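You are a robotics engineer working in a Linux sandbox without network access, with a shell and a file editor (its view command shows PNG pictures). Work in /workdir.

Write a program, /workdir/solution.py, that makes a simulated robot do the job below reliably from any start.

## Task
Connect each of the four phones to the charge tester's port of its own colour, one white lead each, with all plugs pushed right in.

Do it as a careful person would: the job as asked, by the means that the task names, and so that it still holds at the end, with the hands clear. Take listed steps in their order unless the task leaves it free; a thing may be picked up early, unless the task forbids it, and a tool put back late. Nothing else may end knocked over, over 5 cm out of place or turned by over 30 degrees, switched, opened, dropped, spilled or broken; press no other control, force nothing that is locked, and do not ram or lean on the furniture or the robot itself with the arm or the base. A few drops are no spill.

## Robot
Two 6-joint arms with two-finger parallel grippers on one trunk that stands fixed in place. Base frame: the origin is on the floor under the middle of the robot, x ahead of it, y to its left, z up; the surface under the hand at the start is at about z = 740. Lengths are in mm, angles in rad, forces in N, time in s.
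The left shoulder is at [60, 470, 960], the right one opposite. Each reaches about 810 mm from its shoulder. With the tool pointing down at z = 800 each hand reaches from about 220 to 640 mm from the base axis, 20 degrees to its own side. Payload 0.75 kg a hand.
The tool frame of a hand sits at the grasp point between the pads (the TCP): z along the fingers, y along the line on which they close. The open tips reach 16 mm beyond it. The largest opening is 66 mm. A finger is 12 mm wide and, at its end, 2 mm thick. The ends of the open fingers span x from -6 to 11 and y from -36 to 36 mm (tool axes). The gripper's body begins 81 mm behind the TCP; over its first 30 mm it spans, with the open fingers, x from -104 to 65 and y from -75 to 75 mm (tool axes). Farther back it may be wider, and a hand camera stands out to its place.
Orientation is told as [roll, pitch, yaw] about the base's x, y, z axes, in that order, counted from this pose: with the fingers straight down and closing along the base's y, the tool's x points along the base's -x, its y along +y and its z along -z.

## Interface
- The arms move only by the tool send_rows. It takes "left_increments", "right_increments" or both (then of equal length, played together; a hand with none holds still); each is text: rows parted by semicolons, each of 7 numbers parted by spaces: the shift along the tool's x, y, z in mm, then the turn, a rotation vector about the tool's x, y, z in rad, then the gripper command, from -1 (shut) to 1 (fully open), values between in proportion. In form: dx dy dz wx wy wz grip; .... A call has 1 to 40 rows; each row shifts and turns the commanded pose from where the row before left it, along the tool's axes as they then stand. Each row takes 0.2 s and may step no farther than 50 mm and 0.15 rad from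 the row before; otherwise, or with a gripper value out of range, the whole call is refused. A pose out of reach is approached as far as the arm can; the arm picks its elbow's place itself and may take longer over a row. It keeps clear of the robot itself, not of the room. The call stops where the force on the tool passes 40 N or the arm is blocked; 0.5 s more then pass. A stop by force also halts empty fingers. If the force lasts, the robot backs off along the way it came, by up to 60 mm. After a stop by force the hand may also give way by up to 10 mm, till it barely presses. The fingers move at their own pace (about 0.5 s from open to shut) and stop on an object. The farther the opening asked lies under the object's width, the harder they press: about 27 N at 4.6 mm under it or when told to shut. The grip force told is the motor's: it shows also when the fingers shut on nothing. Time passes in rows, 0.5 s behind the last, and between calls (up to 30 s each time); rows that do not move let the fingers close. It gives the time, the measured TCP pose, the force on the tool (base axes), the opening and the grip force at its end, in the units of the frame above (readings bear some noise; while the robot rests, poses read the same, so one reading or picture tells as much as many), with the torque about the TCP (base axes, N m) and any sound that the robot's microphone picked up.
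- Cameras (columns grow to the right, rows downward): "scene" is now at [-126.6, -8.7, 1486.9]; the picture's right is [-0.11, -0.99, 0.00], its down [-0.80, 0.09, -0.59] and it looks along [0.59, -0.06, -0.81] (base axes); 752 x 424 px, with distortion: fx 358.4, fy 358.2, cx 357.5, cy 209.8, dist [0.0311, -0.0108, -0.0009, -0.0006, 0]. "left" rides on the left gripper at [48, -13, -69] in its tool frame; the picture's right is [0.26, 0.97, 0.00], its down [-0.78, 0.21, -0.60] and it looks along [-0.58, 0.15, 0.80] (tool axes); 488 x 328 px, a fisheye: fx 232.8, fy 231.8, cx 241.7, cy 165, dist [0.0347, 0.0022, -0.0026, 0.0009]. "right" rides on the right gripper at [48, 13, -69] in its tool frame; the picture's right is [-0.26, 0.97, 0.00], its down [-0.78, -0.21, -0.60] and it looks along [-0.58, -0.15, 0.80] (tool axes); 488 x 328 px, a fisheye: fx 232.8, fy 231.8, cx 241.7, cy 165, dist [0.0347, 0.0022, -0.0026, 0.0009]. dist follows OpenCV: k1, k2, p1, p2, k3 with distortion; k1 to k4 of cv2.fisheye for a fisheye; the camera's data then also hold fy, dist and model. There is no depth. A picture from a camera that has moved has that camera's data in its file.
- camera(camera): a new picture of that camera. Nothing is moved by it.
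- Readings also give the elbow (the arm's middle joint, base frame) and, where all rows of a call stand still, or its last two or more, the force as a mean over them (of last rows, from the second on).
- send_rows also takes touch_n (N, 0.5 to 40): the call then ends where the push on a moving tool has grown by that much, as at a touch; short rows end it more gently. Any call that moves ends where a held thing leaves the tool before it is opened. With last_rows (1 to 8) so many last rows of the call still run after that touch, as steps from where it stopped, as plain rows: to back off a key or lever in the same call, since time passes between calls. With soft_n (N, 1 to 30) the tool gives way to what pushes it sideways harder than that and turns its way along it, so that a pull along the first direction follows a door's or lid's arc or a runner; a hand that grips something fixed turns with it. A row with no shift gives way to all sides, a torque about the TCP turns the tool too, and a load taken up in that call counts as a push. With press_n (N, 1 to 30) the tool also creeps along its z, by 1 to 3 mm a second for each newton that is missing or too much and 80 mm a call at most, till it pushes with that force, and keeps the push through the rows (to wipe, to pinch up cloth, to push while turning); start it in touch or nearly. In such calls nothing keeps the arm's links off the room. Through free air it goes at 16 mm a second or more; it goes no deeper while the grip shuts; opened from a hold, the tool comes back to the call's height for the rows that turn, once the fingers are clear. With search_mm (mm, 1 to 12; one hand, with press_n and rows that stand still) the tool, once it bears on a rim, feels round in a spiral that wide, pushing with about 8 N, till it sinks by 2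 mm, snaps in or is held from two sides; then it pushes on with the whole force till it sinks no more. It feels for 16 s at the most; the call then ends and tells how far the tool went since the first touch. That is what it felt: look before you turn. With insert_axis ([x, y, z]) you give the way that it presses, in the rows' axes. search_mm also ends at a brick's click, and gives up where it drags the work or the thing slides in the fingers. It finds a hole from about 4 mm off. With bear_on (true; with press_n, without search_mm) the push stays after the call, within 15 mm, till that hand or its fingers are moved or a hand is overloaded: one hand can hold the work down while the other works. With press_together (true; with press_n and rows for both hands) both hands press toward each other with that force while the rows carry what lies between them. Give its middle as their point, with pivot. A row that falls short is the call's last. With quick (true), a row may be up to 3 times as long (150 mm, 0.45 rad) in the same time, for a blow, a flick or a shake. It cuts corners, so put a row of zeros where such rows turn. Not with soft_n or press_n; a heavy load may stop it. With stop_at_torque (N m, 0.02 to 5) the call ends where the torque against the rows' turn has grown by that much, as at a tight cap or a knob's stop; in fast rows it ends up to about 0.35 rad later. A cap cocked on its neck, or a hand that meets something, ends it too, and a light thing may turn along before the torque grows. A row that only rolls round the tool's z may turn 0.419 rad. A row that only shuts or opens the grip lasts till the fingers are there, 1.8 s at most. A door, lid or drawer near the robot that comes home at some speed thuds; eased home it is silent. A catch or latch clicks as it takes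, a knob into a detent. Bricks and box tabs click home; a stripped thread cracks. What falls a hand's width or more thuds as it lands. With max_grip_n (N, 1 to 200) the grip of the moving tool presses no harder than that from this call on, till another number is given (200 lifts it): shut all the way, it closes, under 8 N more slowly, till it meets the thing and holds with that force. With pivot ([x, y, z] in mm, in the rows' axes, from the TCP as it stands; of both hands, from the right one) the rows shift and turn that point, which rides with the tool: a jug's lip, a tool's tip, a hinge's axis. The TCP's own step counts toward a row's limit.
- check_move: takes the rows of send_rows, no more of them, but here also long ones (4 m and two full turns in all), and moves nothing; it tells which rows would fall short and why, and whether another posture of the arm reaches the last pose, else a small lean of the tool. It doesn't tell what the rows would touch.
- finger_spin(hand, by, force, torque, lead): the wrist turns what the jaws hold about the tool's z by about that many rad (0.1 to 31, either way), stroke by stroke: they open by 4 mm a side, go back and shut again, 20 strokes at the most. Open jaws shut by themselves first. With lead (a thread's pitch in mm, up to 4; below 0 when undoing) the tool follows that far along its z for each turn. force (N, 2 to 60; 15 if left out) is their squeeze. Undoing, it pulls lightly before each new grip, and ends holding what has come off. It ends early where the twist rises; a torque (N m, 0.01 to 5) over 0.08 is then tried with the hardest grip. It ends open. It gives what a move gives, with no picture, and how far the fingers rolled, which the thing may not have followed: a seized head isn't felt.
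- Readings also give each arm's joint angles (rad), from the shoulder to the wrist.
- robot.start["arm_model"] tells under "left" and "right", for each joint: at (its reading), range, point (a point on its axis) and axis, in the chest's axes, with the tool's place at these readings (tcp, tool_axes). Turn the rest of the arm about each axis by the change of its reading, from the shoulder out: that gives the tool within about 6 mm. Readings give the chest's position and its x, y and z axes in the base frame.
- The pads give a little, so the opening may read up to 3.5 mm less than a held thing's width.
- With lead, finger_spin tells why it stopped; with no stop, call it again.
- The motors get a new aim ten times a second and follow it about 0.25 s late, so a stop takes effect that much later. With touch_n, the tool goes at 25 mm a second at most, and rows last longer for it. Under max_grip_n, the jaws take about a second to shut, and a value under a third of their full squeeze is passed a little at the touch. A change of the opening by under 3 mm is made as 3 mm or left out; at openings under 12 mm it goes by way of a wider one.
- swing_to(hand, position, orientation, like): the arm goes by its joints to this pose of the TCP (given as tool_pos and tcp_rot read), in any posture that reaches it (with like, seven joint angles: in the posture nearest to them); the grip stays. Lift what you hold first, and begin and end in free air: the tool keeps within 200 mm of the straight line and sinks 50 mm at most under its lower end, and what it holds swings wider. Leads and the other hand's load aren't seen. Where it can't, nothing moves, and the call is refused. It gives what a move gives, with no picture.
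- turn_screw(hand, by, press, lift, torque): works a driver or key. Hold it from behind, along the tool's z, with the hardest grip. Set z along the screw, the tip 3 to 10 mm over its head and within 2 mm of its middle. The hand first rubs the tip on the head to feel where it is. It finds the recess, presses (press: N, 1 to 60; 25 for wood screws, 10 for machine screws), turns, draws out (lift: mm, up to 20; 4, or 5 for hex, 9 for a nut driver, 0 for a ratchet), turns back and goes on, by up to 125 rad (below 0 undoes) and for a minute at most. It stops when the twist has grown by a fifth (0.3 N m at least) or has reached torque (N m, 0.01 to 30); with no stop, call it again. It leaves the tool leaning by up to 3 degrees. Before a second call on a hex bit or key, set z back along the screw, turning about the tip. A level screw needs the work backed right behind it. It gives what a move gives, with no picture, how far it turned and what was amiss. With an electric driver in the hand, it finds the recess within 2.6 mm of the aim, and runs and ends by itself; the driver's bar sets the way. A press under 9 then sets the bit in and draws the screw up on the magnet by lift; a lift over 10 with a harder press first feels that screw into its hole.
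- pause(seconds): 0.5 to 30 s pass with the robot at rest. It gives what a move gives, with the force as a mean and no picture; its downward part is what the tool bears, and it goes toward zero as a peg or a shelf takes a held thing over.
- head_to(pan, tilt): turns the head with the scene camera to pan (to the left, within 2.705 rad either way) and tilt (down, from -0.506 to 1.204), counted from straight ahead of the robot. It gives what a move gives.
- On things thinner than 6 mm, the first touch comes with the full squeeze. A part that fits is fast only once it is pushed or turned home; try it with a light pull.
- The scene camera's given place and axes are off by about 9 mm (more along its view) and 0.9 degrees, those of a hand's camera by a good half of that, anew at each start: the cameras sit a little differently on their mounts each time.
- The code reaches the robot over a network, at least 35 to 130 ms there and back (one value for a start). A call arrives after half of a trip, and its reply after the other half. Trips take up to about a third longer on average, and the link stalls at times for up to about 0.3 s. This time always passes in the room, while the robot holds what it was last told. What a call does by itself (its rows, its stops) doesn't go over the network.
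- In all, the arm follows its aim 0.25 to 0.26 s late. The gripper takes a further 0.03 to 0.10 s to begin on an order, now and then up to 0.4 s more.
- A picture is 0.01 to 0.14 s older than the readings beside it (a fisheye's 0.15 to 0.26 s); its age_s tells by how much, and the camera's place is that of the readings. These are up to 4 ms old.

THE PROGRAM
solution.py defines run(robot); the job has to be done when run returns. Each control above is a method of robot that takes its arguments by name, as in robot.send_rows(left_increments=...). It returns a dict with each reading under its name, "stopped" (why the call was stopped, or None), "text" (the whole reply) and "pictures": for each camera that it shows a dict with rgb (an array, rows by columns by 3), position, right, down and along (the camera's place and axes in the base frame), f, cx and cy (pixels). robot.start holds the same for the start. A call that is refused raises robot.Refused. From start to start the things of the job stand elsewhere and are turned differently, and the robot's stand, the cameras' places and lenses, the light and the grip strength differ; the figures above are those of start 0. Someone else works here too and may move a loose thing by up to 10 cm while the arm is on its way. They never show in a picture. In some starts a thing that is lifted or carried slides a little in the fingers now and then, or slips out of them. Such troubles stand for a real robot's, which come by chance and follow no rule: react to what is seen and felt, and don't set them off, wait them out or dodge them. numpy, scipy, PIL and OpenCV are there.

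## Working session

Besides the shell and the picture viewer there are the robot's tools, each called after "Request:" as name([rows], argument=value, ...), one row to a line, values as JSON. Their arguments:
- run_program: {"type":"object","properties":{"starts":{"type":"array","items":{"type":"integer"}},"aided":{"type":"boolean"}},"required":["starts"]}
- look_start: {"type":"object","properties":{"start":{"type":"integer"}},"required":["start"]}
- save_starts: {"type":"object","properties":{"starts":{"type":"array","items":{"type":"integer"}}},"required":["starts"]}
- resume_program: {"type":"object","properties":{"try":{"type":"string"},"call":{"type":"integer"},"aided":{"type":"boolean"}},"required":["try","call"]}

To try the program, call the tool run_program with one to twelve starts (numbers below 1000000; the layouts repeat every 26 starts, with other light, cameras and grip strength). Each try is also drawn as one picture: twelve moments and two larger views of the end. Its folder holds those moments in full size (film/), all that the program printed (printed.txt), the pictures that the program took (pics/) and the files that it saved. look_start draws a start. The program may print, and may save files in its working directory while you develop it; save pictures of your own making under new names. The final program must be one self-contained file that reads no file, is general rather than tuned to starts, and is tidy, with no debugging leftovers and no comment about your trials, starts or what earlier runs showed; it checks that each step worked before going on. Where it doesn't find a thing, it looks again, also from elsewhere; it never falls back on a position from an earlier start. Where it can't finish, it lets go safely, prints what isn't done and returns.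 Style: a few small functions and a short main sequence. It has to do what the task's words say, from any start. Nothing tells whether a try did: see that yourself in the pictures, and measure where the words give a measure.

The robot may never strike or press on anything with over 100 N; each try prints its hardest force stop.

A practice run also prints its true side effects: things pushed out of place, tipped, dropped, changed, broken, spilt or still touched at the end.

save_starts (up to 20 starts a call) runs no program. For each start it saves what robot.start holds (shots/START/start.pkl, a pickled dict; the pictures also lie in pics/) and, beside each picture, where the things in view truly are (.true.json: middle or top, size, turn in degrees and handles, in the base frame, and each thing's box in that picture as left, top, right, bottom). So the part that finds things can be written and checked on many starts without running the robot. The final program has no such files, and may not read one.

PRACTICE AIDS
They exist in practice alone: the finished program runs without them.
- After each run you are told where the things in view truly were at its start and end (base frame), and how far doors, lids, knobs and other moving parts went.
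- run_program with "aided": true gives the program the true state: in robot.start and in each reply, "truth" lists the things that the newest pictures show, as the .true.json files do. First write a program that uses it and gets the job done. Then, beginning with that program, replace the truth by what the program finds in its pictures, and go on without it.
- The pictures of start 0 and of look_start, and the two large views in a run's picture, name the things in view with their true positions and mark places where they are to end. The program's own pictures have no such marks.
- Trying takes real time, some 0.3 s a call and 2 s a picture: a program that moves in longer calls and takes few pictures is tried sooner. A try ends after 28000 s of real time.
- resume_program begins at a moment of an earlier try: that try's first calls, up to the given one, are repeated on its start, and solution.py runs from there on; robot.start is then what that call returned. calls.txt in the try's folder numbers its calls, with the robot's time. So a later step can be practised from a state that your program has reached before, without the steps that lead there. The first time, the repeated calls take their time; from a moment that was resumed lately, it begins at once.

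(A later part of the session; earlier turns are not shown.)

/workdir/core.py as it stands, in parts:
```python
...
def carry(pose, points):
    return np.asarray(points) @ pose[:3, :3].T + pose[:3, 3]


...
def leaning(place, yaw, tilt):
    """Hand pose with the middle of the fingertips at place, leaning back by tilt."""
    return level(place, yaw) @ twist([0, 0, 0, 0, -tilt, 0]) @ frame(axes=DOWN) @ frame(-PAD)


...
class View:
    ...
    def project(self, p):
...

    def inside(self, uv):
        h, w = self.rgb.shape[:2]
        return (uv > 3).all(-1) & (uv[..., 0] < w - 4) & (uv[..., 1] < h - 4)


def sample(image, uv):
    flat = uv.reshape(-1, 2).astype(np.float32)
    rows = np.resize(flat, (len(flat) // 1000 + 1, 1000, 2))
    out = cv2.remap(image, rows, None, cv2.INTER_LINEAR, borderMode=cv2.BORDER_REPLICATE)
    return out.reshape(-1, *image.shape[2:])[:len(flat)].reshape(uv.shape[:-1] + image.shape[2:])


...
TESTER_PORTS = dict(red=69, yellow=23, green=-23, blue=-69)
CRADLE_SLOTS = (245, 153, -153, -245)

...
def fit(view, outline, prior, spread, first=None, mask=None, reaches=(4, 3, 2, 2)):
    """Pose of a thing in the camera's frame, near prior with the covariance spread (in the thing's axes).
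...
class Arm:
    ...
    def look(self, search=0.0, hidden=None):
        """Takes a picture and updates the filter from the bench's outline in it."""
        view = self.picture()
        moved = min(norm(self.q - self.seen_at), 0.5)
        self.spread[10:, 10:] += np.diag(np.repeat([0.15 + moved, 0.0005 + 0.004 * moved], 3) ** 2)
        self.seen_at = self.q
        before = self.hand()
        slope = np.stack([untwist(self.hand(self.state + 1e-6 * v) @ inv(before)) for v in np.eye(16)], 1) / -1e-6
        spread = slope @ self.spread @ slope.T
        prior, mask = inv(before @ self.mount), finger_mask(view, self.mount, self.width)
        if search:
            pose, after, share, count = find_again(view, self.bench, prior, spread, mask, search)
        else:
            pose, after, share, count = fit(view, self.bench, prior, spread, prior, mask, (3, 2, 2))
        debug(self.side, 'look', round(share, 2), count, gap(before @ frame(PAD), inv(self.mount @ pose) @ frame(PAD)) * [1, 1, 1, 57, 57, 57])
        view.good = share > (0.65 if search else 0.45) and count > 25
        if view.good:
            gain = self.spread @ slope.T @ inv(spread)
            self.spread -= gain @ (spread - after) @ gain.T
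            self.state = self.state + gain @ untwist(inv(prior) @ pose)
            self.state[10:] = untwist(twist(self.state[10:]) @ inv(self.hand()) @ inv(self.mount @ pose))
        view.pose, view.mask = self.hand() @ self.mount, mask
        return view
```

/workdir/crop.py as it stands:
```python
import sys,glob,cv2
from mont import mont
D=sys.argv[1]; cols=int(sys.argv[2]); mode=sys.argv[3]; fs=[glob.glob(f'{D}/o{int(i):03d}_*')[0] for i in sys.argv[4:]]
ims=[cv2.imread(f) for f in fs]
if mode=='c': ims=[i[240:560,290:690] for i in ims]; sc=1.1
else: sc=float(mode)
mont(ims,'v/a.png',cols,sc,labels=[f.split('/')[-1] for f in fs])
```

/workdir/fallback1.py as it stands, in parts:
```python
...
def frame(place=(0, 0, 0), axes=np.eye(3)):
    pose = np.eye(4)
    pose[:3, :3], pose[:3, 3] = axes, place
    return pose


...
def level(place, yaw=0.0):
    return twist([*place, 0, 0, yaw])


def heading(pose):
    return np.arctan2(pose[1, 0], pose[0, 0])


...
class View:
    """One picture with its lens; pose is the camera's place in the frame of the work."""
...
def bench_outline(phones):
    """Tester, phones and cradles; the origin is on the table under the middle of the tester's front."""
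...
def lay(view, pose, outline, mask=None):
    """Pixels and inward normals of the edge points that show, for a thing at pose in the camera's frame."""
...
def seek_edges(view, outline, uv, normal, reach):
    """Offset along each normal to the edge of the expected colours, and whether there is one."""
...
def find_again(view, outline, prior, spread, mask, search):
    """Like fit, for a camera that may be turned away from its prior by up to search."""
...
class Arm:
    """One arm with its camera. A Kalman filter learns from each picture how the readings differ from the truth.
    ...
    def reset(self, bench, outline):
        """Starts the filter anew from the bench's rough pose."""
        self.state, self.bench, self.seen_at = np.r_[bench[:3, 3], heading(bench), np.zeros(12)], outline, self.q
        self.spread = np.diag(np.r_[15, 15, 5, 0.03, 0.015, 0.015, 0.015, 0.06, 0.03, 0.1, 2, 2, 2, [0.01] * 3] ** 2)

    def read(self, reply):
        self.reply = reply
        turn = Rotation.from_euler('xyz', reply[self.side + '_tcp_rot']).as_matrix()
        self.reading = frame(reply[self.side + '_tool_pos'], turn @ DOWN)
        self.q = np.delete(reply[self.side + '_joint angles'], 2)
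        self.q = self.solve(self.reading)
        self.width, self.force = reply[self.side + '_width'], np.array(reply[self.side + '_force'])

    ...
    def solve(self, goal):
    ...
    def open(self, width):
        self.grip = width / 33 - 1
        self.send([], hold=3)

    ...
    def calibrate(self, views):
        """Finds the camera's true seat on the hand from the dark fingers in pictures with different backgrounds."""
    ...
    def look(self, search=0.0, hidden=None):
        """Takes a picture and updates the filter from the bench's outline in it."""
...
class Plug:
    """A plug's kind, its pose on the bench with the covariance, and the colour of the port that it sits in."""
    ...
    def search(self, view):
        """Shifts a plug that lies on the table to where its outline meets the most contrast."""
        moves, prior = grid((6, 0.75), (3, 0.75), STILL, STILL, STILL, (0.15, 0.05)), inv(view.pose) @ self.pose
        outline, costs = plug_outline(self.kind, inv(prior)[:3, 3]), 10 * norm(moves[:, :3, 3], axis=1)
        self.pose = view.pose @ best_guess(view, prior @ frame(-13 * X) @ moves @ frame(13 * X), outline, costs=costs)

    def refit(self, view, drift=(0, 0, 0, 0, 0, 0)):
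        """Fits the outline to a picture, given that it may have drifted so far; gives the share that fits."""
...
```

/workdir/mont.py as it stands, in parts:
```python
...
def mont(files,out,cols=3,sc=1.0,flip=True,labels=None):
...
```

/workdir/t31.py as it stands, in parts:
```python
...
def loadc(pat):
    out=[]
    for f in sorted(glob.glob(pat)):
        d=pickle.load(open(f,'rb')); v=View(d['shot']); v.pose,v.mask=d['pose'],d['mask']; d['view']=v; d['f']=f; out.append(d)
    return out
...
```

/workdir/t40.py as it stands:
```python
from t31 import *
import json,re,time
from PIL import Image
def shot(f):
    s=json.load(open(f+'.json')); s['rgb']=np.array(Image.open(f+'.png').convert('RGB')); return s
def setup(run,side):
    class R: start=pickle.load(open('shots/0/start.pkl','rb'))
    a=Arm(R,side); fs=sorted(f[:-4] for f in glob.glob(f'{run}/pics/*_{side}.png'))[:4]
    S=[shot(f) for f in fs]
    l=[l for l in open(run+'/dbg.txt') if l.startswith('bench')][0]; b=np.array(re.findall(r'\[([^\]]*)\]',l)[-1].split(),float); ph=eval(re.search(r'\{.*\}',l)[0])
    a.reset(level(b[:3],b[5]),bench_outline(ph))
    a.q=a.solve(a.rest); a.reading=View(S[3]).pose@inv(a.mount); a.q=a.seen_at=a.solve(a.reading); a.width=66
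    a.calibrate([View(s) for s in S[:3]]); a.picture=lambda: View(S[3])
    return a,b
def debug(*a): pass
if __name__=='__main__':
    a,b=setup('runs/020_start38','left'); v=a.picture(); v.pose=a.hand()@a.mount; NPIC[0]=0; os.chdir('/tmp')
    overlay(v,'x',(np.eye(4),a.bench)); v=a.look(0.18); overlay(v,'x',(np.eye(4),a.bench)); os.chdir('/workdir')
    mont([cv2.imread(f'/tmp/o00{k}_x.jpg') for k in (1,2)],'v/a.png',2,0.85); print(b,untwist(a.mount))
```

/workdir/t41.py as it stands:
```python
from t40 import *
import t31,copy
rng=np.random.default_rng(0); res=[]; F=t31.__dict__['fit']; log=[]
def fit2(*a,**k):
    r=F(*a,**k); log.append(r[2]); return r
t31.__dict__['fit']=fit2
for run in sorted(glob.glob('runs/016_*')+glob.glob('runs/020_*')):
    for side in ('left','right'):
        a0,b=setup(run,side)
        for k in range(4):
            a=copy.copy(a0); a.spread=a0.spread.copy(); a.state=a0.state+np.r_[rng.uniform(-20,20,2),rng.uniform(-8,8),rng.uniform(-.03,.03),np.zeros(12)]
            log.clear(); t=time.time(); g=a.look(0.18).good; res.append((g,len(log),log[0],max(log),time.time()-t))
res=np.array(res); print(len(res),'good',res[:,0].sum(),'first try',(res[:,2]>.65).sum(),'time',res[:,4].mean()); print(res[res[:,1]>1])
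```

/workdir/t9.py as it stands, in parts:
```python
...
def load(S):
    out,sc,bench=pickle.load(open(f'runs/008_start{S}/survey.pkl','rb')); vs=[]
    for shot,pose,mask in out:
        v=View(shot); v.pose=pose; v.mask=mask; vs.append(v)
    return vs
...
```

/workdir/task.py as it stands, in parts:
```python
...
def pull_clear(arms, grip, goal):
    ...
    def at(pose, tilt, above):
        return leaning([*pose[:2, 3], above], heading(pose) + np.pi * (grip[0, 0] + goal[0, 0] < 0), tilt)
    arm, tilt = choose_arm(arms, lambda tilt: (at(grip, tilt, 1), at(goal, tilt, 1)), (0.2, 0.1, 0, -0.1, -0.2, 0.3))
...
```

View /workdir/v/b.png

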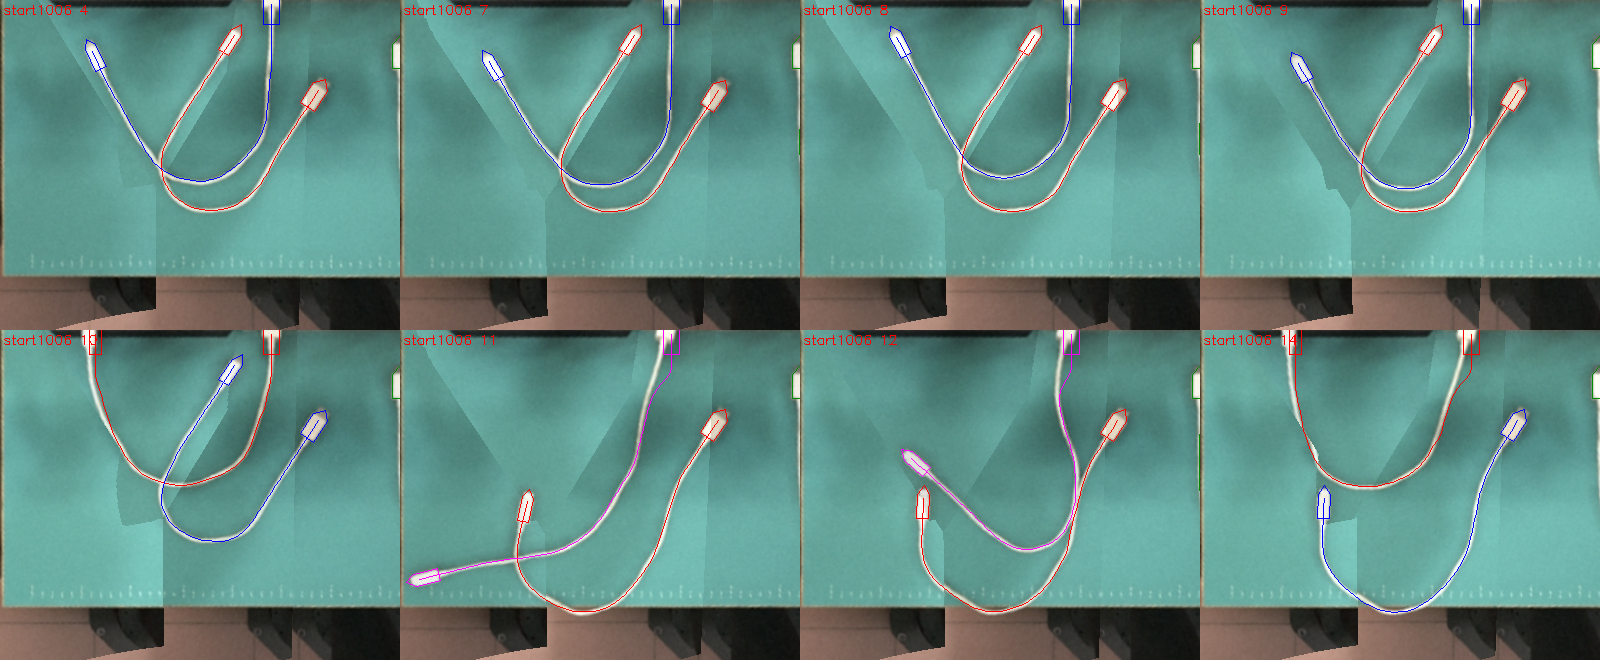

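View /workdir/v/a.png

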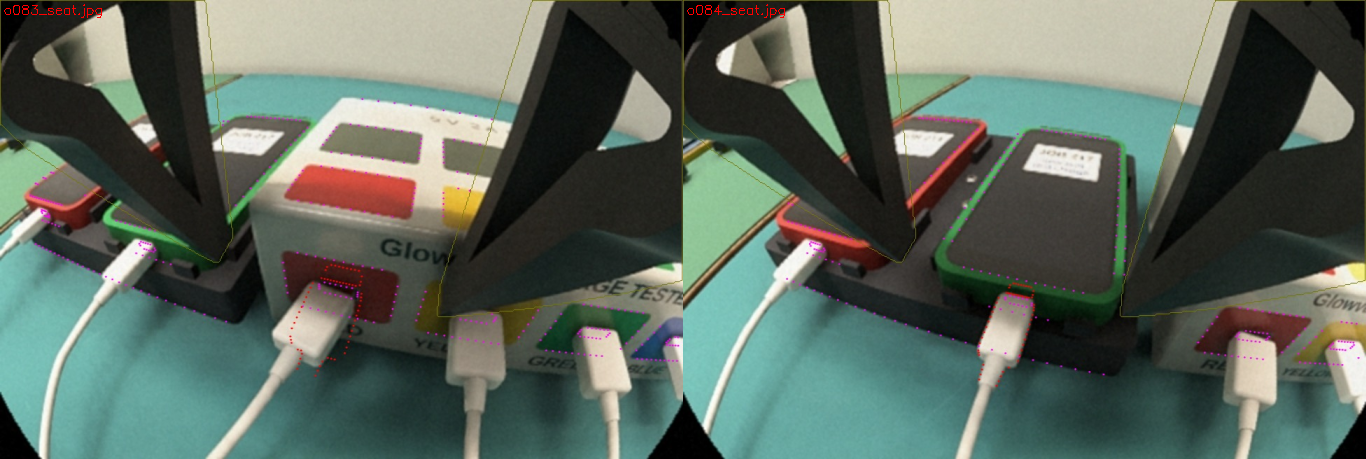

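```bash
cd /workdir && cat runs/022_start1009/dbg.txt | cut -c1-160; ls runs/022_start1009/pics | grep png | tr '\n' ' '; cat t31.py; cat mont.py
```

```text
bench 2.12 0.76 659 [0.41 0.35 0.23 0.38] {'red': 245, 'yellow': -153, 'green': 153, 'blue': -245} [471.33  29.3  729.14  -0.01   0.02   0.  ]
calibrate 0.98
left look 0.64 231 [ -7.94   6.26 -13.02  -0.92   0.17  -1.18]
calibrate 0.99
left look 0.67 262 [-10.58   9.63  -7.65  -1.53   0.98  -2.1 ]
left look 0.63 131 [-2.03 -0.16 -3.33  0.15  0.07  0.11]
left look 0.56 250 [ 4.47 -0.67 -1.66  0.83  0.28  1.08]
left look 0.62 211 [-2.8  -0.65 -2.72  0.11 -0.   -0.04]
calibrate 0.98
left look 0.81 303 [-8.52  5.4  -9.53 -0.69  0.44 -0.83]
left look 0.81 237 [-0.09  0.57  0.43  0.22 -0.11  0.25]
left look 0.56 256 [ 1.36 -0.05  0.3   0.07  0.29  0.01]
left look 0.65 215 [-0.44  0.53 -1.22 -0.16 -0.08 -0.1 ]
calibrate 0.98
left look 0.65 196 [ -8.44   9.56 -11.28  -1.4    0.56  -1.53]
left look 0.79 212 [-0.8   0.26 -0.31  0.24 -0.04  0.27]
left look 0.6 281 [2.97 0.11 1.88 0.2  0.15 0.3 ]
left look 0.62 212 [-1.18 -0.32  0.3  -0.25 -0.14 -0.14]
000_left.png 000_right.png 000_scene.png 005_scene.png 006_left.png 008_left.png 009_left.png 012_left.png 013_left.png 016_left.png 018_left.png 020_left.png 023_left.png 024_left.png 026_left.png 028_left.png 031_left.png 033_left.png 034_left.png 037_left.png 039_left.png 041_left.png import glob,pickle,sys,os
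os.chdir('/tmp')
for _f in ('core','percep','plan','task','dbg'): exec(open(f'/workdir/{_f}.py').read())
os.chdir('/workdir')
from mont import mont
def loadc(pat):
    out=[]
    for f in sorted(glob.glob(pat)):
        d=pickle.load(open(f,'rb')); v=View(d['shot']); v.pose,v.mask=d['pose'],d['mask']; d['view']=v; d['f']=f; out.append(d)
    return out
def rect(d,z=0,s=8,pose=None):
    P=np.stack(np.meshgrid(np.arange(-50,15,1/s),np.arange(12,-12,-1/s),[z],indexing='xy'),-1)[:,:,0]
    v=d['view']; return sample(v.rgb,v.project(carry(inv(v.pose)@(d['plug'] if pose is None else pose),P)))
if __name__=='__main__':
    D=[d for d in loadc('runs/016_start*/c*.pkl') if d['name']=='pick' and d['truth'] and 'start30' not in d['f']]
    ims=[]
    for kind in PLUGS:
        S=[d for d in D if d['kind']==kind and norm(carry(d['plug'],-(12 if kind=='large' else 13)*X)-d['truth']['c'])<1.2]
        print(kind,len(S),S[0]['truth'])
        for z in (0,(4.5 if kind=='large' else 4)):
            im=np.mean([rect(d,z,12) for d in S],0)[...,::-1].astype(np.uint8).copy()
            for x in range(-50,15,5): cv2.line(im,((x+50)*12,0),((x+50)*12,14 if x%10 else 40),(0,0,255))
            for y in range(-12,12,2): cv2.line(im,(0,(12-y)*12),(20 if y else 60,(12-y)*12),(0,0,255))
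            ims.append(im)
    mont(ims,'v/a.png',2,1.0)
import sys,cv2,numpy as np
def mont(files,out,cols=3,sc=1.0,flip=True,labels=None):
    ims=[]
    for i,f in enumerate(files):
        im=cv2.imread(f) if isinstance(f,str) else f
        if flip and im.shape[:2]==(328,488): im=im[::-1,::-1]
        im=cv2.resize(im,None,fx=sc,fy=sc,interpolation=cv2.INTER_CUBIC if sc>1 else cv2.INTER_AREA)
        l=labels[i] if labels else (f.split('/')[-1] if isinstance(f,str) else '')
        cv2.putText(im,l,(3,14),0,.45,(0,0,255),1); ims.append(im)
    h=max(i.shape[0] for i in ims); w=max(i.shape[1] for i in ims)
    ims=[cv2.copyMakeBorder(i,0,h-i.shape[0],0,w-i.shape[1],0) for i in ims]
    while len(ims)%cols: ims.append(ims[0]*0)
    cv2.imwrite(out,np.vstack([np.hstack(ims[i:i+cols]) for i in range(0,len(ims),cols)]))
if __name__=='__main__': mont(sys.argv[3:],'v/a.png',int(sys.argv[1]),float(sys.argv[2]))
```

```bash
cd /workdir && P=runs/022_start1009/pics; python mont.py 3 1.1 $P/023_left.png $P/026_left.png $P/028_left.png $P/031_left.png shots/19/pics/000_right.png shots/7/pics/000_left.png; cat $P/023_left.json | head -c 700
```

```text
{"position": [349.8, 156.6, 938.2], "right": [-0.2485, 0.9668, -0.0598], "down": [0.642, 0.2106, 0.7373], "along": [0.7254, 0.1448, -0.6729], "f": 232.8, "cx": 241.7, "cy": 165.0, "fy": 231.8, "dist": [0.0347, 0.0022, -0.0026, 0.0009], "model": "fisheye", "age_s": 0.243}
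```

View /workdir/v/a.png

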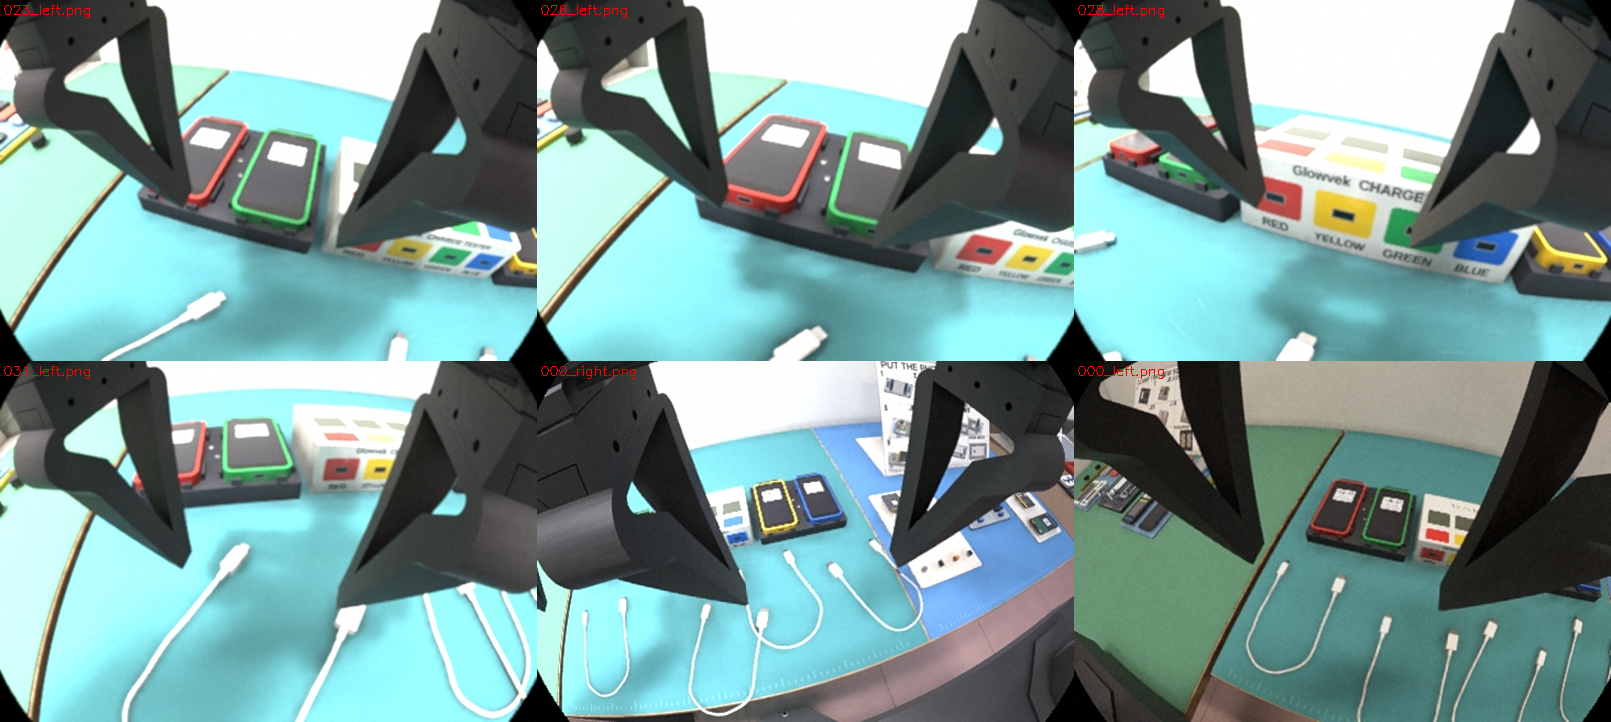

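```bash
cd /workdir && cat > t43.py <<'E'
from t40 import *
def seq(run,side,idx):
    class R: start=pickle.load(open('shots/0/start.pkl','rb'))
    a=Arm(R,side); fs=sorted(f[:-4] for f in glob.glob(f'{run}/pics/*_{side}.png'))
    S=[shot(f) for f in fs]
    l=[l for l in open(run+'/dbg.txt') if l.startswith('bench')][0]; b=np.array(re.findall(r'\[([^\]]*)\]',l)[-1].split(),float); ph=eval(re.search(r'\{.*\}',l)[0])
    a.reset(level(b[:3],b[5]),bench_outline(ph)); a.width=66; M=a.mount
    a.calibrate([View(s) for s in S[:3]]); out=[]
    for k,i in enumerate(idx):
        s=S[[int(f.split('/')[-1][:3]) for f in fs].index(i)]
        a.q=a.solve(a.rest); a.reading=View(s).pose@inv(M); a.q=a.solve(a.reading); a.picture=lambda: View(s)
        v=a.look(0.18 if k==0 else 0.03); out.append(v)
    return a,out
if __name__=='__main__':
    import t31
    t31.__dict__['debug']=lambda *a: print(*a)
    a,vs=seq('runs/022_start1009','left',[24,26,28,31]); ims=[]
    for v in vs:
        pose=find_again(v,a.bench,inv(v.pose),np.diag([5,5,5,.03,.03,.03])**2,v.mask,0.03)[0]
        e,uv,n=lay(v,pose,a.bench,v.mask); off,found=seek_edges(v,e,uv,n,2)
        im=cv2.resize(v.shot['rgb'][...,::-1],None,fx=3,fy=3,interpolation=cv2.INTER_CUBIC)
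        br=np.sign(e[:,12:15].sum(1))
        print(found.mean(),(found&(abs(off)<.7)).mean(),np.median((off*br)[found]))
        for u,o,f,nn in zip(uv,off,found,n):
            cv2.circle(im,tuple(int(x) for x in ((u+.5)*3-.5)*16),20,(0,0,255) if not f else (255,0,255) if abs(o)>.7 else (0,160,0),-1,cv2.LINE_AA,4)
        ims.append(im[::-1,::-1][150:720,250:1400])
    mont(ims[1:3],'v/a.png',1,1.0)
E
python t43.py
```

```text
calibrate 0.97
left look 0.8 303 [-8.2   5.66 -9.9  -0.73  0.45 -0.95]
left look 0.8 236 [-0.05  0.4   0.3   0.12 -0.02  0.25]
left look 0.57 259 [1.92 0.47 0.57 0.11 0.31 0.02]
left look 0.65 214 [-0.12 -0.06 -1.04 -0.23 -0.08 -0.12]
0.9313984168865436 0.7968337730870713 -0.18294177773163964
0.9050847457627119 0.7966101694915254 -0.1416895357465812
0.7929515418502202 0.6123348017621145 -0.17135408540325764
0.7740963855421686 0.641566265060241 -0.22766617763232094
```

View /workdir/v/a.png

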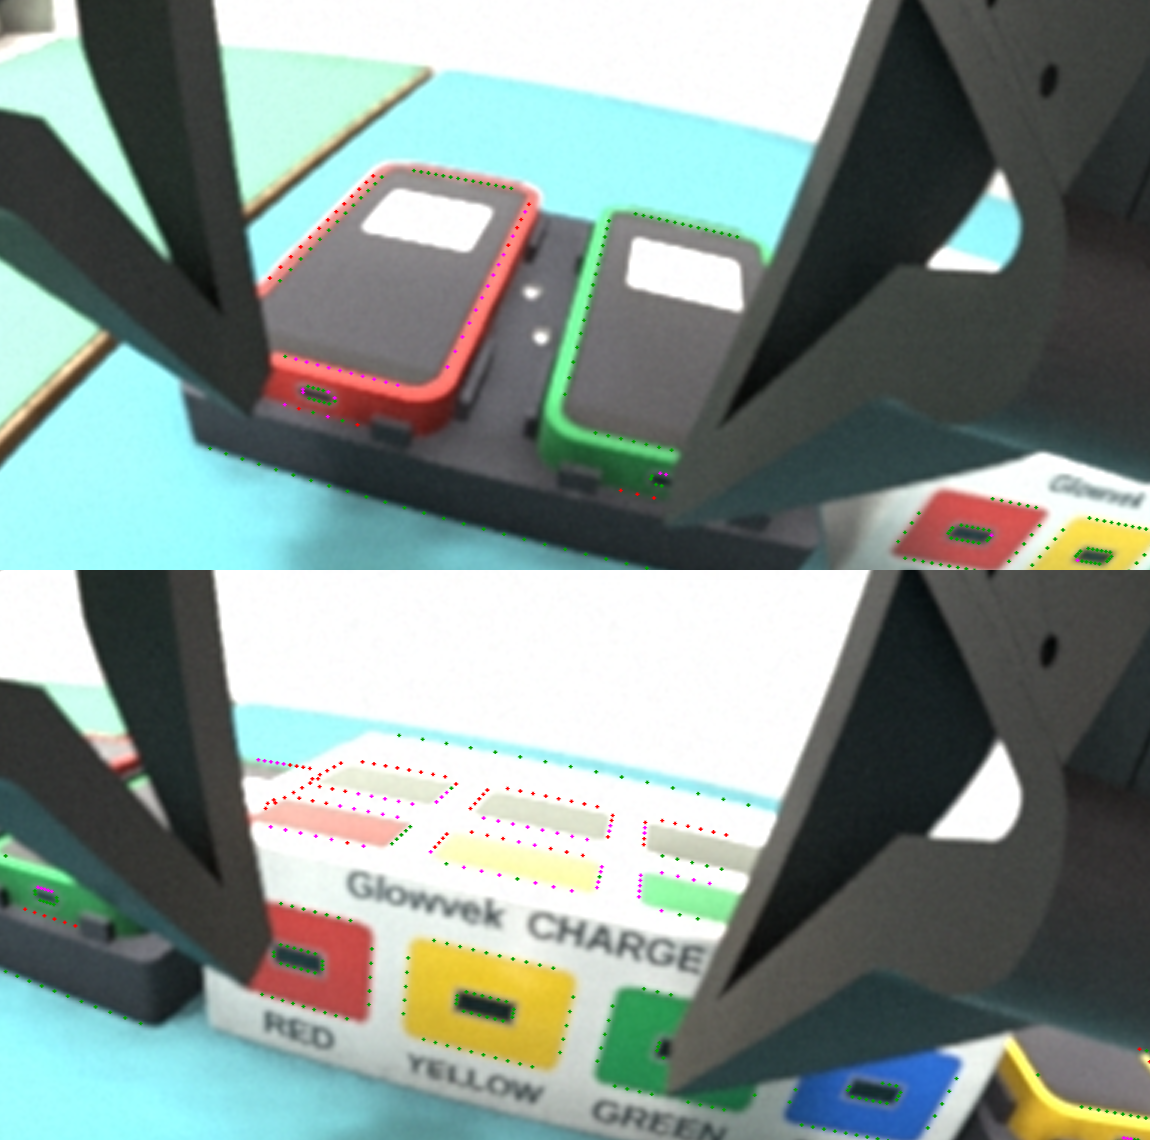

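```bash
cd /workdir && head -20 runs/020_start38/dbg.txt | cut -c1-140; cat runs/02[02]_start*/dbg.txt runs/016*/dbg.txt | grep -E "^(left|right) look" | awk '{print $3,$4}' | python -c "
import sys,numpy as np
a=np.loadtxt(sys.stdin); print(len(a),np.percentile(a[:,0],[1,2,5,10,25,50,75]),np.percentile(a[:,1],[1,2,5,10,25,50]))"
```

```text
bench 1.85 0.76 655 [0.41 0.36 0.25 0.45] {'red': 245, 'yellow': -153, 'green': 153, 'blue': -245} [543.03 -38.58 743.8   -0.     0.01  -0.0
calibrate 1.0
left look 0.5 239 [ 6.68 -0.51 10.47  1.98 -4.77 -1.7 ]
left look 0.45 132 [ 6.09 -1.64 -1.61 -0.45 -0.2   0.03]
left look 0.3 97 [ 1.15  0.96 -1.87  0.06 -0.   -0.08]
left look 0.25 92 [-0.3  -1.11 -2.71  0.59  0.34 -0.43]
calibrate 0.99
right look 0.92 484 [14.11 -6.19  4.21 -0.79 -2.43  2.37]
right look 0.85 181 [-0.5  -1.29  1.15  0.04 -0.2  -0.04]
right look 0.92 407 [ 0.94 -0.02 -0.9   0.05  0.16  0.08]
right look 0.99 353 [-0.47  0.31 -0.41 -0.1   0.1   0.05]
left look 0.23 30 [ 2.52  0.84  1.33  0.31  0.09 -0.18]
left look 0.23 52 [ 1.46 -0.14 -0.56  0.78  0.61 -0.4 ]
left look 0.09 32 [-0.75 -0.57  0.54 -0.22 -0.01  0.14]
right look 0.98 394 [-0.2   0.15 -0.54  0.    0.05 -0.03]
right look 0.85 189 [-0.67  0.27  0.07  0.03 -0.12 -0.03]
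right look 0.87 116 [-0.27  0.23 -0.14  0.01 -0.07 -0.08]
SURVEY 0 0 [(None, 2, 0, [[-119, -25], [-102, -124]]), (None, 2, 1, [[-195, -168], [-152, -258]]), (None, 7, 4, [[-91, -86], [-68, 21]]), (N
=== order ['yellow', 'green', 'blue', 'red'] blocking [(1, 'small')] next yellow small [] pic 1
clear_place [-68.96  21.35] -> [-68.44  61.84] slack 0 [0. 0. 0. 0. 0. 0. 0. 0. 0. 0.]
2604 [0.09 0.12 0.23 0.27 0.67 0.8  0.86] [  5.03  10.06  20.    35.    78.   137.  ]
```

```bash
cd /workdir && cat > t44.py <<'E'
import sys,glob,numpy as np,collections
R=collections.defaultdict(list)
for d in sum((glob.glob('runs/'+p) for p in sys.argv[1:]),[]):
    L=open(d+'/dbg.txt').read().split('\n'); ctx='init'
    for i,l in enumerate(L):
        if l.startswith(('left look','right look')):
            nx=next((m for m in L[i+1:] if not m.startswith(('left look','right look'))),'')
            if nx.startswith('SURVEY'): c='survey'
            elif nx.startswith('refit'):
                import re
                v=np.array(re.findall(r'\[([^\]]*)\]',nx)[1].split(),float)
                c='seat' if L[i+2].startswith('SEAT') else 'table' if v[2]<15 else 'port'
            else: c='other'
            R[c].append((float(l.split()[2]),int(l.split()[3])))
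for c,a in R.items():
    a=np.array(a); print(c,len(a),'share',np.percentile(a[:,0],[0,2,5,10,25,50]).round(2),'count',np.percentile(a[:,1],[0,2,5,10,25,50]).round(),'rejected',((a[:,0]<=.45)|(a[:,1]<=25)).mean().round(3))
E
python t44.py '022_start38' '022_start100[146]' '020_start[0-24-9]*' '020_start3[0-79]' '020_start3'
```

```text
other 60 share [0.   0.08 0.47 0.62 0.83 0.9 ] count [  0.   7.  47.  57. 135. 248.] rejected 0.033
survey 816 share [0.   0.74 0.76 0.79 0.82 0.84] count [  0.  27. 104. 108. 118. 187.] rejected 0.022
table 282 share [0.   0.16 0.35 0.48 0.61 0.73] count [ 0.  8. 11. 16. 32. 60.] rejected 0.223
port 155 share [0.46 0.49 0.52 0.57 0.63 0.7 ] count [ 52.  60.  63.  67.  90. 136.] rejected 0.0
seat 72 share [0.61 0.62 0.63 0.64 0.66 0.69] count [115. 131. 134. 136. 183. 263.] rejected 0.0
```

```bash
cd /workdir && sed -n 517,536p runs/022_start1006/dbg.txt | cut -c1-220; grep -h "SHORT" runs/02*/dbg.txt | cut -c1-200; python crop.py runs/022_start1006 2 0.7 71 72; grep -n "stopped\|force" runs/022_start1006/calls.txt | head; tail -n 3 runs/022_start1006/calls.txt | cut -c1-200
```

```text
SURVEY 20 7 [('red', 4, 4, []), ('yellow', 1, 1, []), ('green', 1, 1, []), ('blue', 3, 4, [[-61, -238]])]
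=== order ['blue'] blocking [(0, 'large')] next blue large [] pic 71
clear_place [ -61.88 -238.79] -> [ -82.12 -187.96] slack 0 [0. 0. 0. 0. 0. 0. 0. 0. 0. 0. 0. 0.]
grip right 0.3 0.25 [0.35 0.34]
right look 0.62 37 [ 0.3  -0.13  0.32 -0.02 -0.03 -0.  ]
steer [0.48 0.74 0.1 ] [-0.04  0.24  0.33] [ 1. 13.  5. -6. -0.  2.] [  3.  50.  13. -24. -43.  35.] [ 1.3 -0.1  2.2]
steer [ 2.33  2.53 -0.78] [ 0.65 -0.32 -0.05] [ -0.  17.  -1.  -6. -12.   4.] [ -1.  24.  -7.  -1. -16.  -1.] [-8.5 -9.1  6.6]
steer [ 1.88  2.07 -0.63] [ 0.5  -0.39 -0.37] [ -0.  21.  -5.  -8. -19.  15.] [ -2.   4.  -5.   0. -11.   3.] [-9.2 -9.1 10.4]
steer [ 1.22  0.79 -0.41] [ 0.17 -0.17  0.09] [ -1.  23.  -8. -10. -24.  15.] [-0.  4. -5. -3. -8. 11.] [-12.  -12.   14.4]
SHORT ['stopped in row 1 (right hand): the force on the tool passed its limit at 40 N (the readings are from after the stop); the commanded pose is now the measured one']
cable width 3.9 [-1.7 -2.8  0.1]
right look 1.0 32 [ 0.23  0.08 -0.38 -0.03  0.05 -0.02]
right look 0.82 104 [-0.19  0.07 -0.26 -0.01 -0.03 -0.1 ]
right look 0.79 165 [-0.48 -0.25 -0.05  0.02 -0.03  0.06]
left look 0.83 363 [ 0.44  0.23 -0.09  0.1   0.12 -0.05]
left look 0.73 278 [ 0.13 -0.2   0.21 -0.09  0.06 -0.  ]
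left look 0.79 177 [-0.24  0.11 -0.22  0.05 -0.1   0.01]
left look 0.82 93 [-0.07 -0.11 -0.05 -0.03 -0.11  0.05]
SURVEY 21 7 [('red', 5, 5, []), ('yellow', 1, 1, []), ('green', 1, 1, []), ('blue', 3, 3, [[-75, -190]])]
=== order ['blue'] blocking [] next blue large ['pull'] pic 73
SHORT ['stopped in row 1 (left hand): the force on the tool passed its limit at 40 N (the readings are from after the stop); the commanded pose is now the measured one']
SHORT ['stopped in row 1 (left hand): the force on the tool passed its limit at 42 N (the readings are from after the stop); the commanded pose is now the measured one']
SHORT ['stopped in row 1 (left hand): the force on the tool passed its limit at 44 N (the readings are from after the stop); the commanded pose is now the measured one']
SHORT ['stopped in row 2 (left hand): the force on the tool passed its limit at 40 N (the readings are from after the stop); the commanded pose is now the measured one']
SHORT ['stopped in row 3 (left hand): the force on the tool passed its limit at 40 N (the readings are from after the stop); the commanded pose is now the measured one']
SHORT ['stopped in row 1 (left hand): the force on the tool passed its limit at 40 N (the readings are from after the stop); the commanded pose is now the measured one']
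SHORT ['stopped in row 1 (left hand): the force on the tool passed its limit at 52 N (the readings are from after the stop); the commanded pose is now the measured one']
SHORT ['stopped in row 1 (left hand): the force on the tool passed its limit at 40 N (the readings are from after the stop); the commanded pose is now the measured one']
SHORT ['stopped in row 4 (left hand): the force on the tool passed its limit at 40 N (the readings are from after the stop); the commanded pose is now the measured one']
SHORT ['stopped in row 4 (right hand): the force on the tool passed its limit at 50 N (the readings are from after the stop); the commanded pose is now the measured one']
SHORT ['stopped in row 3 (right hand): the force on the tool passed its limit at 57 N (the readings are from after the stop); the commanded pose is now the measured one']
SHORT ['stopped in row 1 (right hand): the force on the tool passed its limit at 40 N (the readings are from after the stop); the commanded pose is now the measured one']
878 1021.6 s camera
879 1022.9 s send_rows
880 1024.5 s send_rows
```

View /workdir/v/a.png

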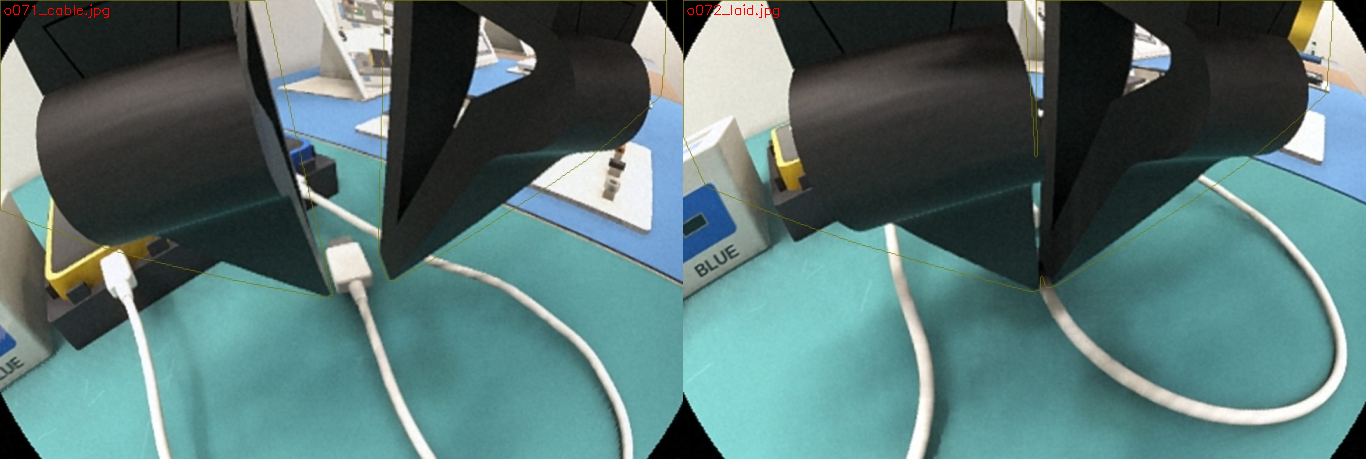

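```bash
cd /workdir && python - <<'E'
def sub(f,a,b):
    s=open(f).read(); assert s.count(a)==1,(f,a,s.count(a)); open(f,'w').write(s.replace(a,b))
# glare
sub('core.py','''    def inside(self, uv):''','''    def glares(self, points):
        """Whether points in the camera's frame lie in or next to white that is overexposed."""
        return sample(cv2.dilate(self.rgb.min(-1), np.ones((7, 7))), self.project(points)) > 253

    def inside(self, uv):''')
sub('core.py','''        if search:
            pose, after, share, count = find_again(view, self.bench, prior, spread, mask, search)
        else:
            pose, after, share, count = fit(view, self.bench, prior, spread, prior, mask, (3, 2, 2))''','''        outline = self.bench[(self.bench[:, 2] < TESTER_TOP) | ~view.glares(carry(prior, self.bench[:, :3]))]
        if search:
            pose, after, share, count = find_again(view, outline, prior, spread, mask, search)
        else:
            pose, after, share, count = fit(view, outline, prior, spread, prior, mask, (3, 2, 2))''')
sub('core.py','share > (0.65 if search else 0.45)','share > (0.6 if search else 0.4)')
s=open('core.py').read().replace('62.1]','TESTER_TOP]').replace("CRADLE_SLOTS = (245, 153, -153, -245)","TESTER_TOP = 62.1\nCRADLE_SLOTS = (245, 153, -153, -245)"); open('core.py','w').write(s)
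sub('task.py',"return leaning([*pose[:2, 3], above], heading","return leaning([*pose[:2, 3], above + 3 * abs(tilt)], heading")
E
grep -n "TESTER_TOP" core.py; python t43.py; python t41.py
```

```text
126:TESTER_TOP = 62.1
132:    edges = [edge([109, -90, TESTER_TOP], [109, 90, TESTER_TOP], 20, 'top', 'mat', -X, Z)]
136:        edges += panel(np.array([15.3, y, TESTER_TOP]), Y, X, (36.9, 21.5), 3, (8, 5), colour, 'top')
137:        edges += panel(np.array([52.7, y, TESTER_TOP]), Y, X, (36.6, 30), 3, (8, 5), 'display', 'top')
493:        outline = self.bench[(self.bench[:, 2] < TESTER_TOP) | ~view.glares(carry(prior, self.bench[:, :3]))]
calibrate 0.97
left look 0.82 301 [-8.19  5.63 -9.86 -0.72  0.45 -0.95]
left look 0.8 234 [-0.07  0.4   0.27  0.13 -0.03  0.26]
left look 0.8 248 [1.71 0.46 0.57 0.11 0.25 0.03]
left look 0.85 177 [ 0.03  0.05 -0.92 -0.01 -0.06 -0.05]
0.9261213720316622 0.7968337730870713 -0.18572395128552124
0.9016949152542373 0.7898305084745763 -0.1282483407909532
0.7907488986784141 0.6123348017621145 -0.16363802733497382
0.7710843373493976 0.6385542168674698 -0.22549096103364047
80 good 80.0 first try 74 time 0.48158291876316073
[[1.   3.   0.46 0.86 1.04]
 [1.   3.   0.46 0.86 0.93]
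 [1.   3.   0.45 0.84 1.  ]
 [1.   3.   0.8  0.84 1.09]
 [1.   2.   0.57 0.89 0.82]
 [1.   3.   0.51 0.94 1.01]
 [1.   2.   0.46 0.88 0.89]]
```

```bash
cd /workdir && cat > t45.py <<'E'
from t31 import *
def debug(*a): pass
import t31; t31.__dict__['debug']=debug
D=[d for d in loadc('runs/02[02]_start*/c*.pkl')+loadc('runs/016_start*/c*.pkl') if d['name']=='seat' and d['truth'] and '020_start38' not in d['f']]
R=[]
for d in D:
    y=min([69,23,-23,-69,245,153,-153,-245],key=lambda y:abs(y-d['plug'][1,3])); port=frame([0,y,32 if d['kind']=='large' else 29]); r=[]
    for mode in (0,1):
        p=Plug(d['kind'],port,[3, 0.5, 0.5, 0.02, 0.05, 0.06])
        if mode: p.search(d['view'])
        s=p.refit(d['view']); r+=[s,p.pose[0,3],p.pose[1,3]-y,np.degrees(heading(p.pose))]
    t=d['truth']; R.append(r+[t['c'][0]+(12 if d['kind']=='large' else 13),t['yaw']+90])
R=np.array(R); print(len(R)); print(np.percentile(R,[0,2,10,50,90,98,100],axis=0)); print(R[(R[:,0]<.5)|(abs(R[:,1]-R[:,5])>.5)|(abs(R[:,9])>3)])
E
python t45.py
```

```text
98
[[  0.03  -0.89  -0.49  -3.64   0.51  -2.32  -0.75 -11.39  -2.   -12.  ]
 [  0.53  -0.55  -0.41  -0.87   0.55  -0.7   -0.52  -1.26  -1.    -1.12]
 [  0.73  -0.31  -0.31  -0.48   0.73  -0.23  -0.33  -0.48   0.     0.  ]
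 [  0.78   0.15   0.05  -0.14   0.78   0.18   0.09  -0.1    0.     0.  ]
 [  0.8    0.39   0.47   0.15   0.8    0.41   0.57   0.36   0.     0.  ]
 [  0.84   0.53   0.58   0.6    0.85   0.51   0.76   0.55   0.     1.  ]
 [  0.92   0.79   0.73   2.08   0.92   0.68   1.11   2.11   0.     2.  ]]
[[  0.03   0.79   0.05  -0.85   0.7   -2.32   1.11 -11.39  -2.   -12.  ]]
```

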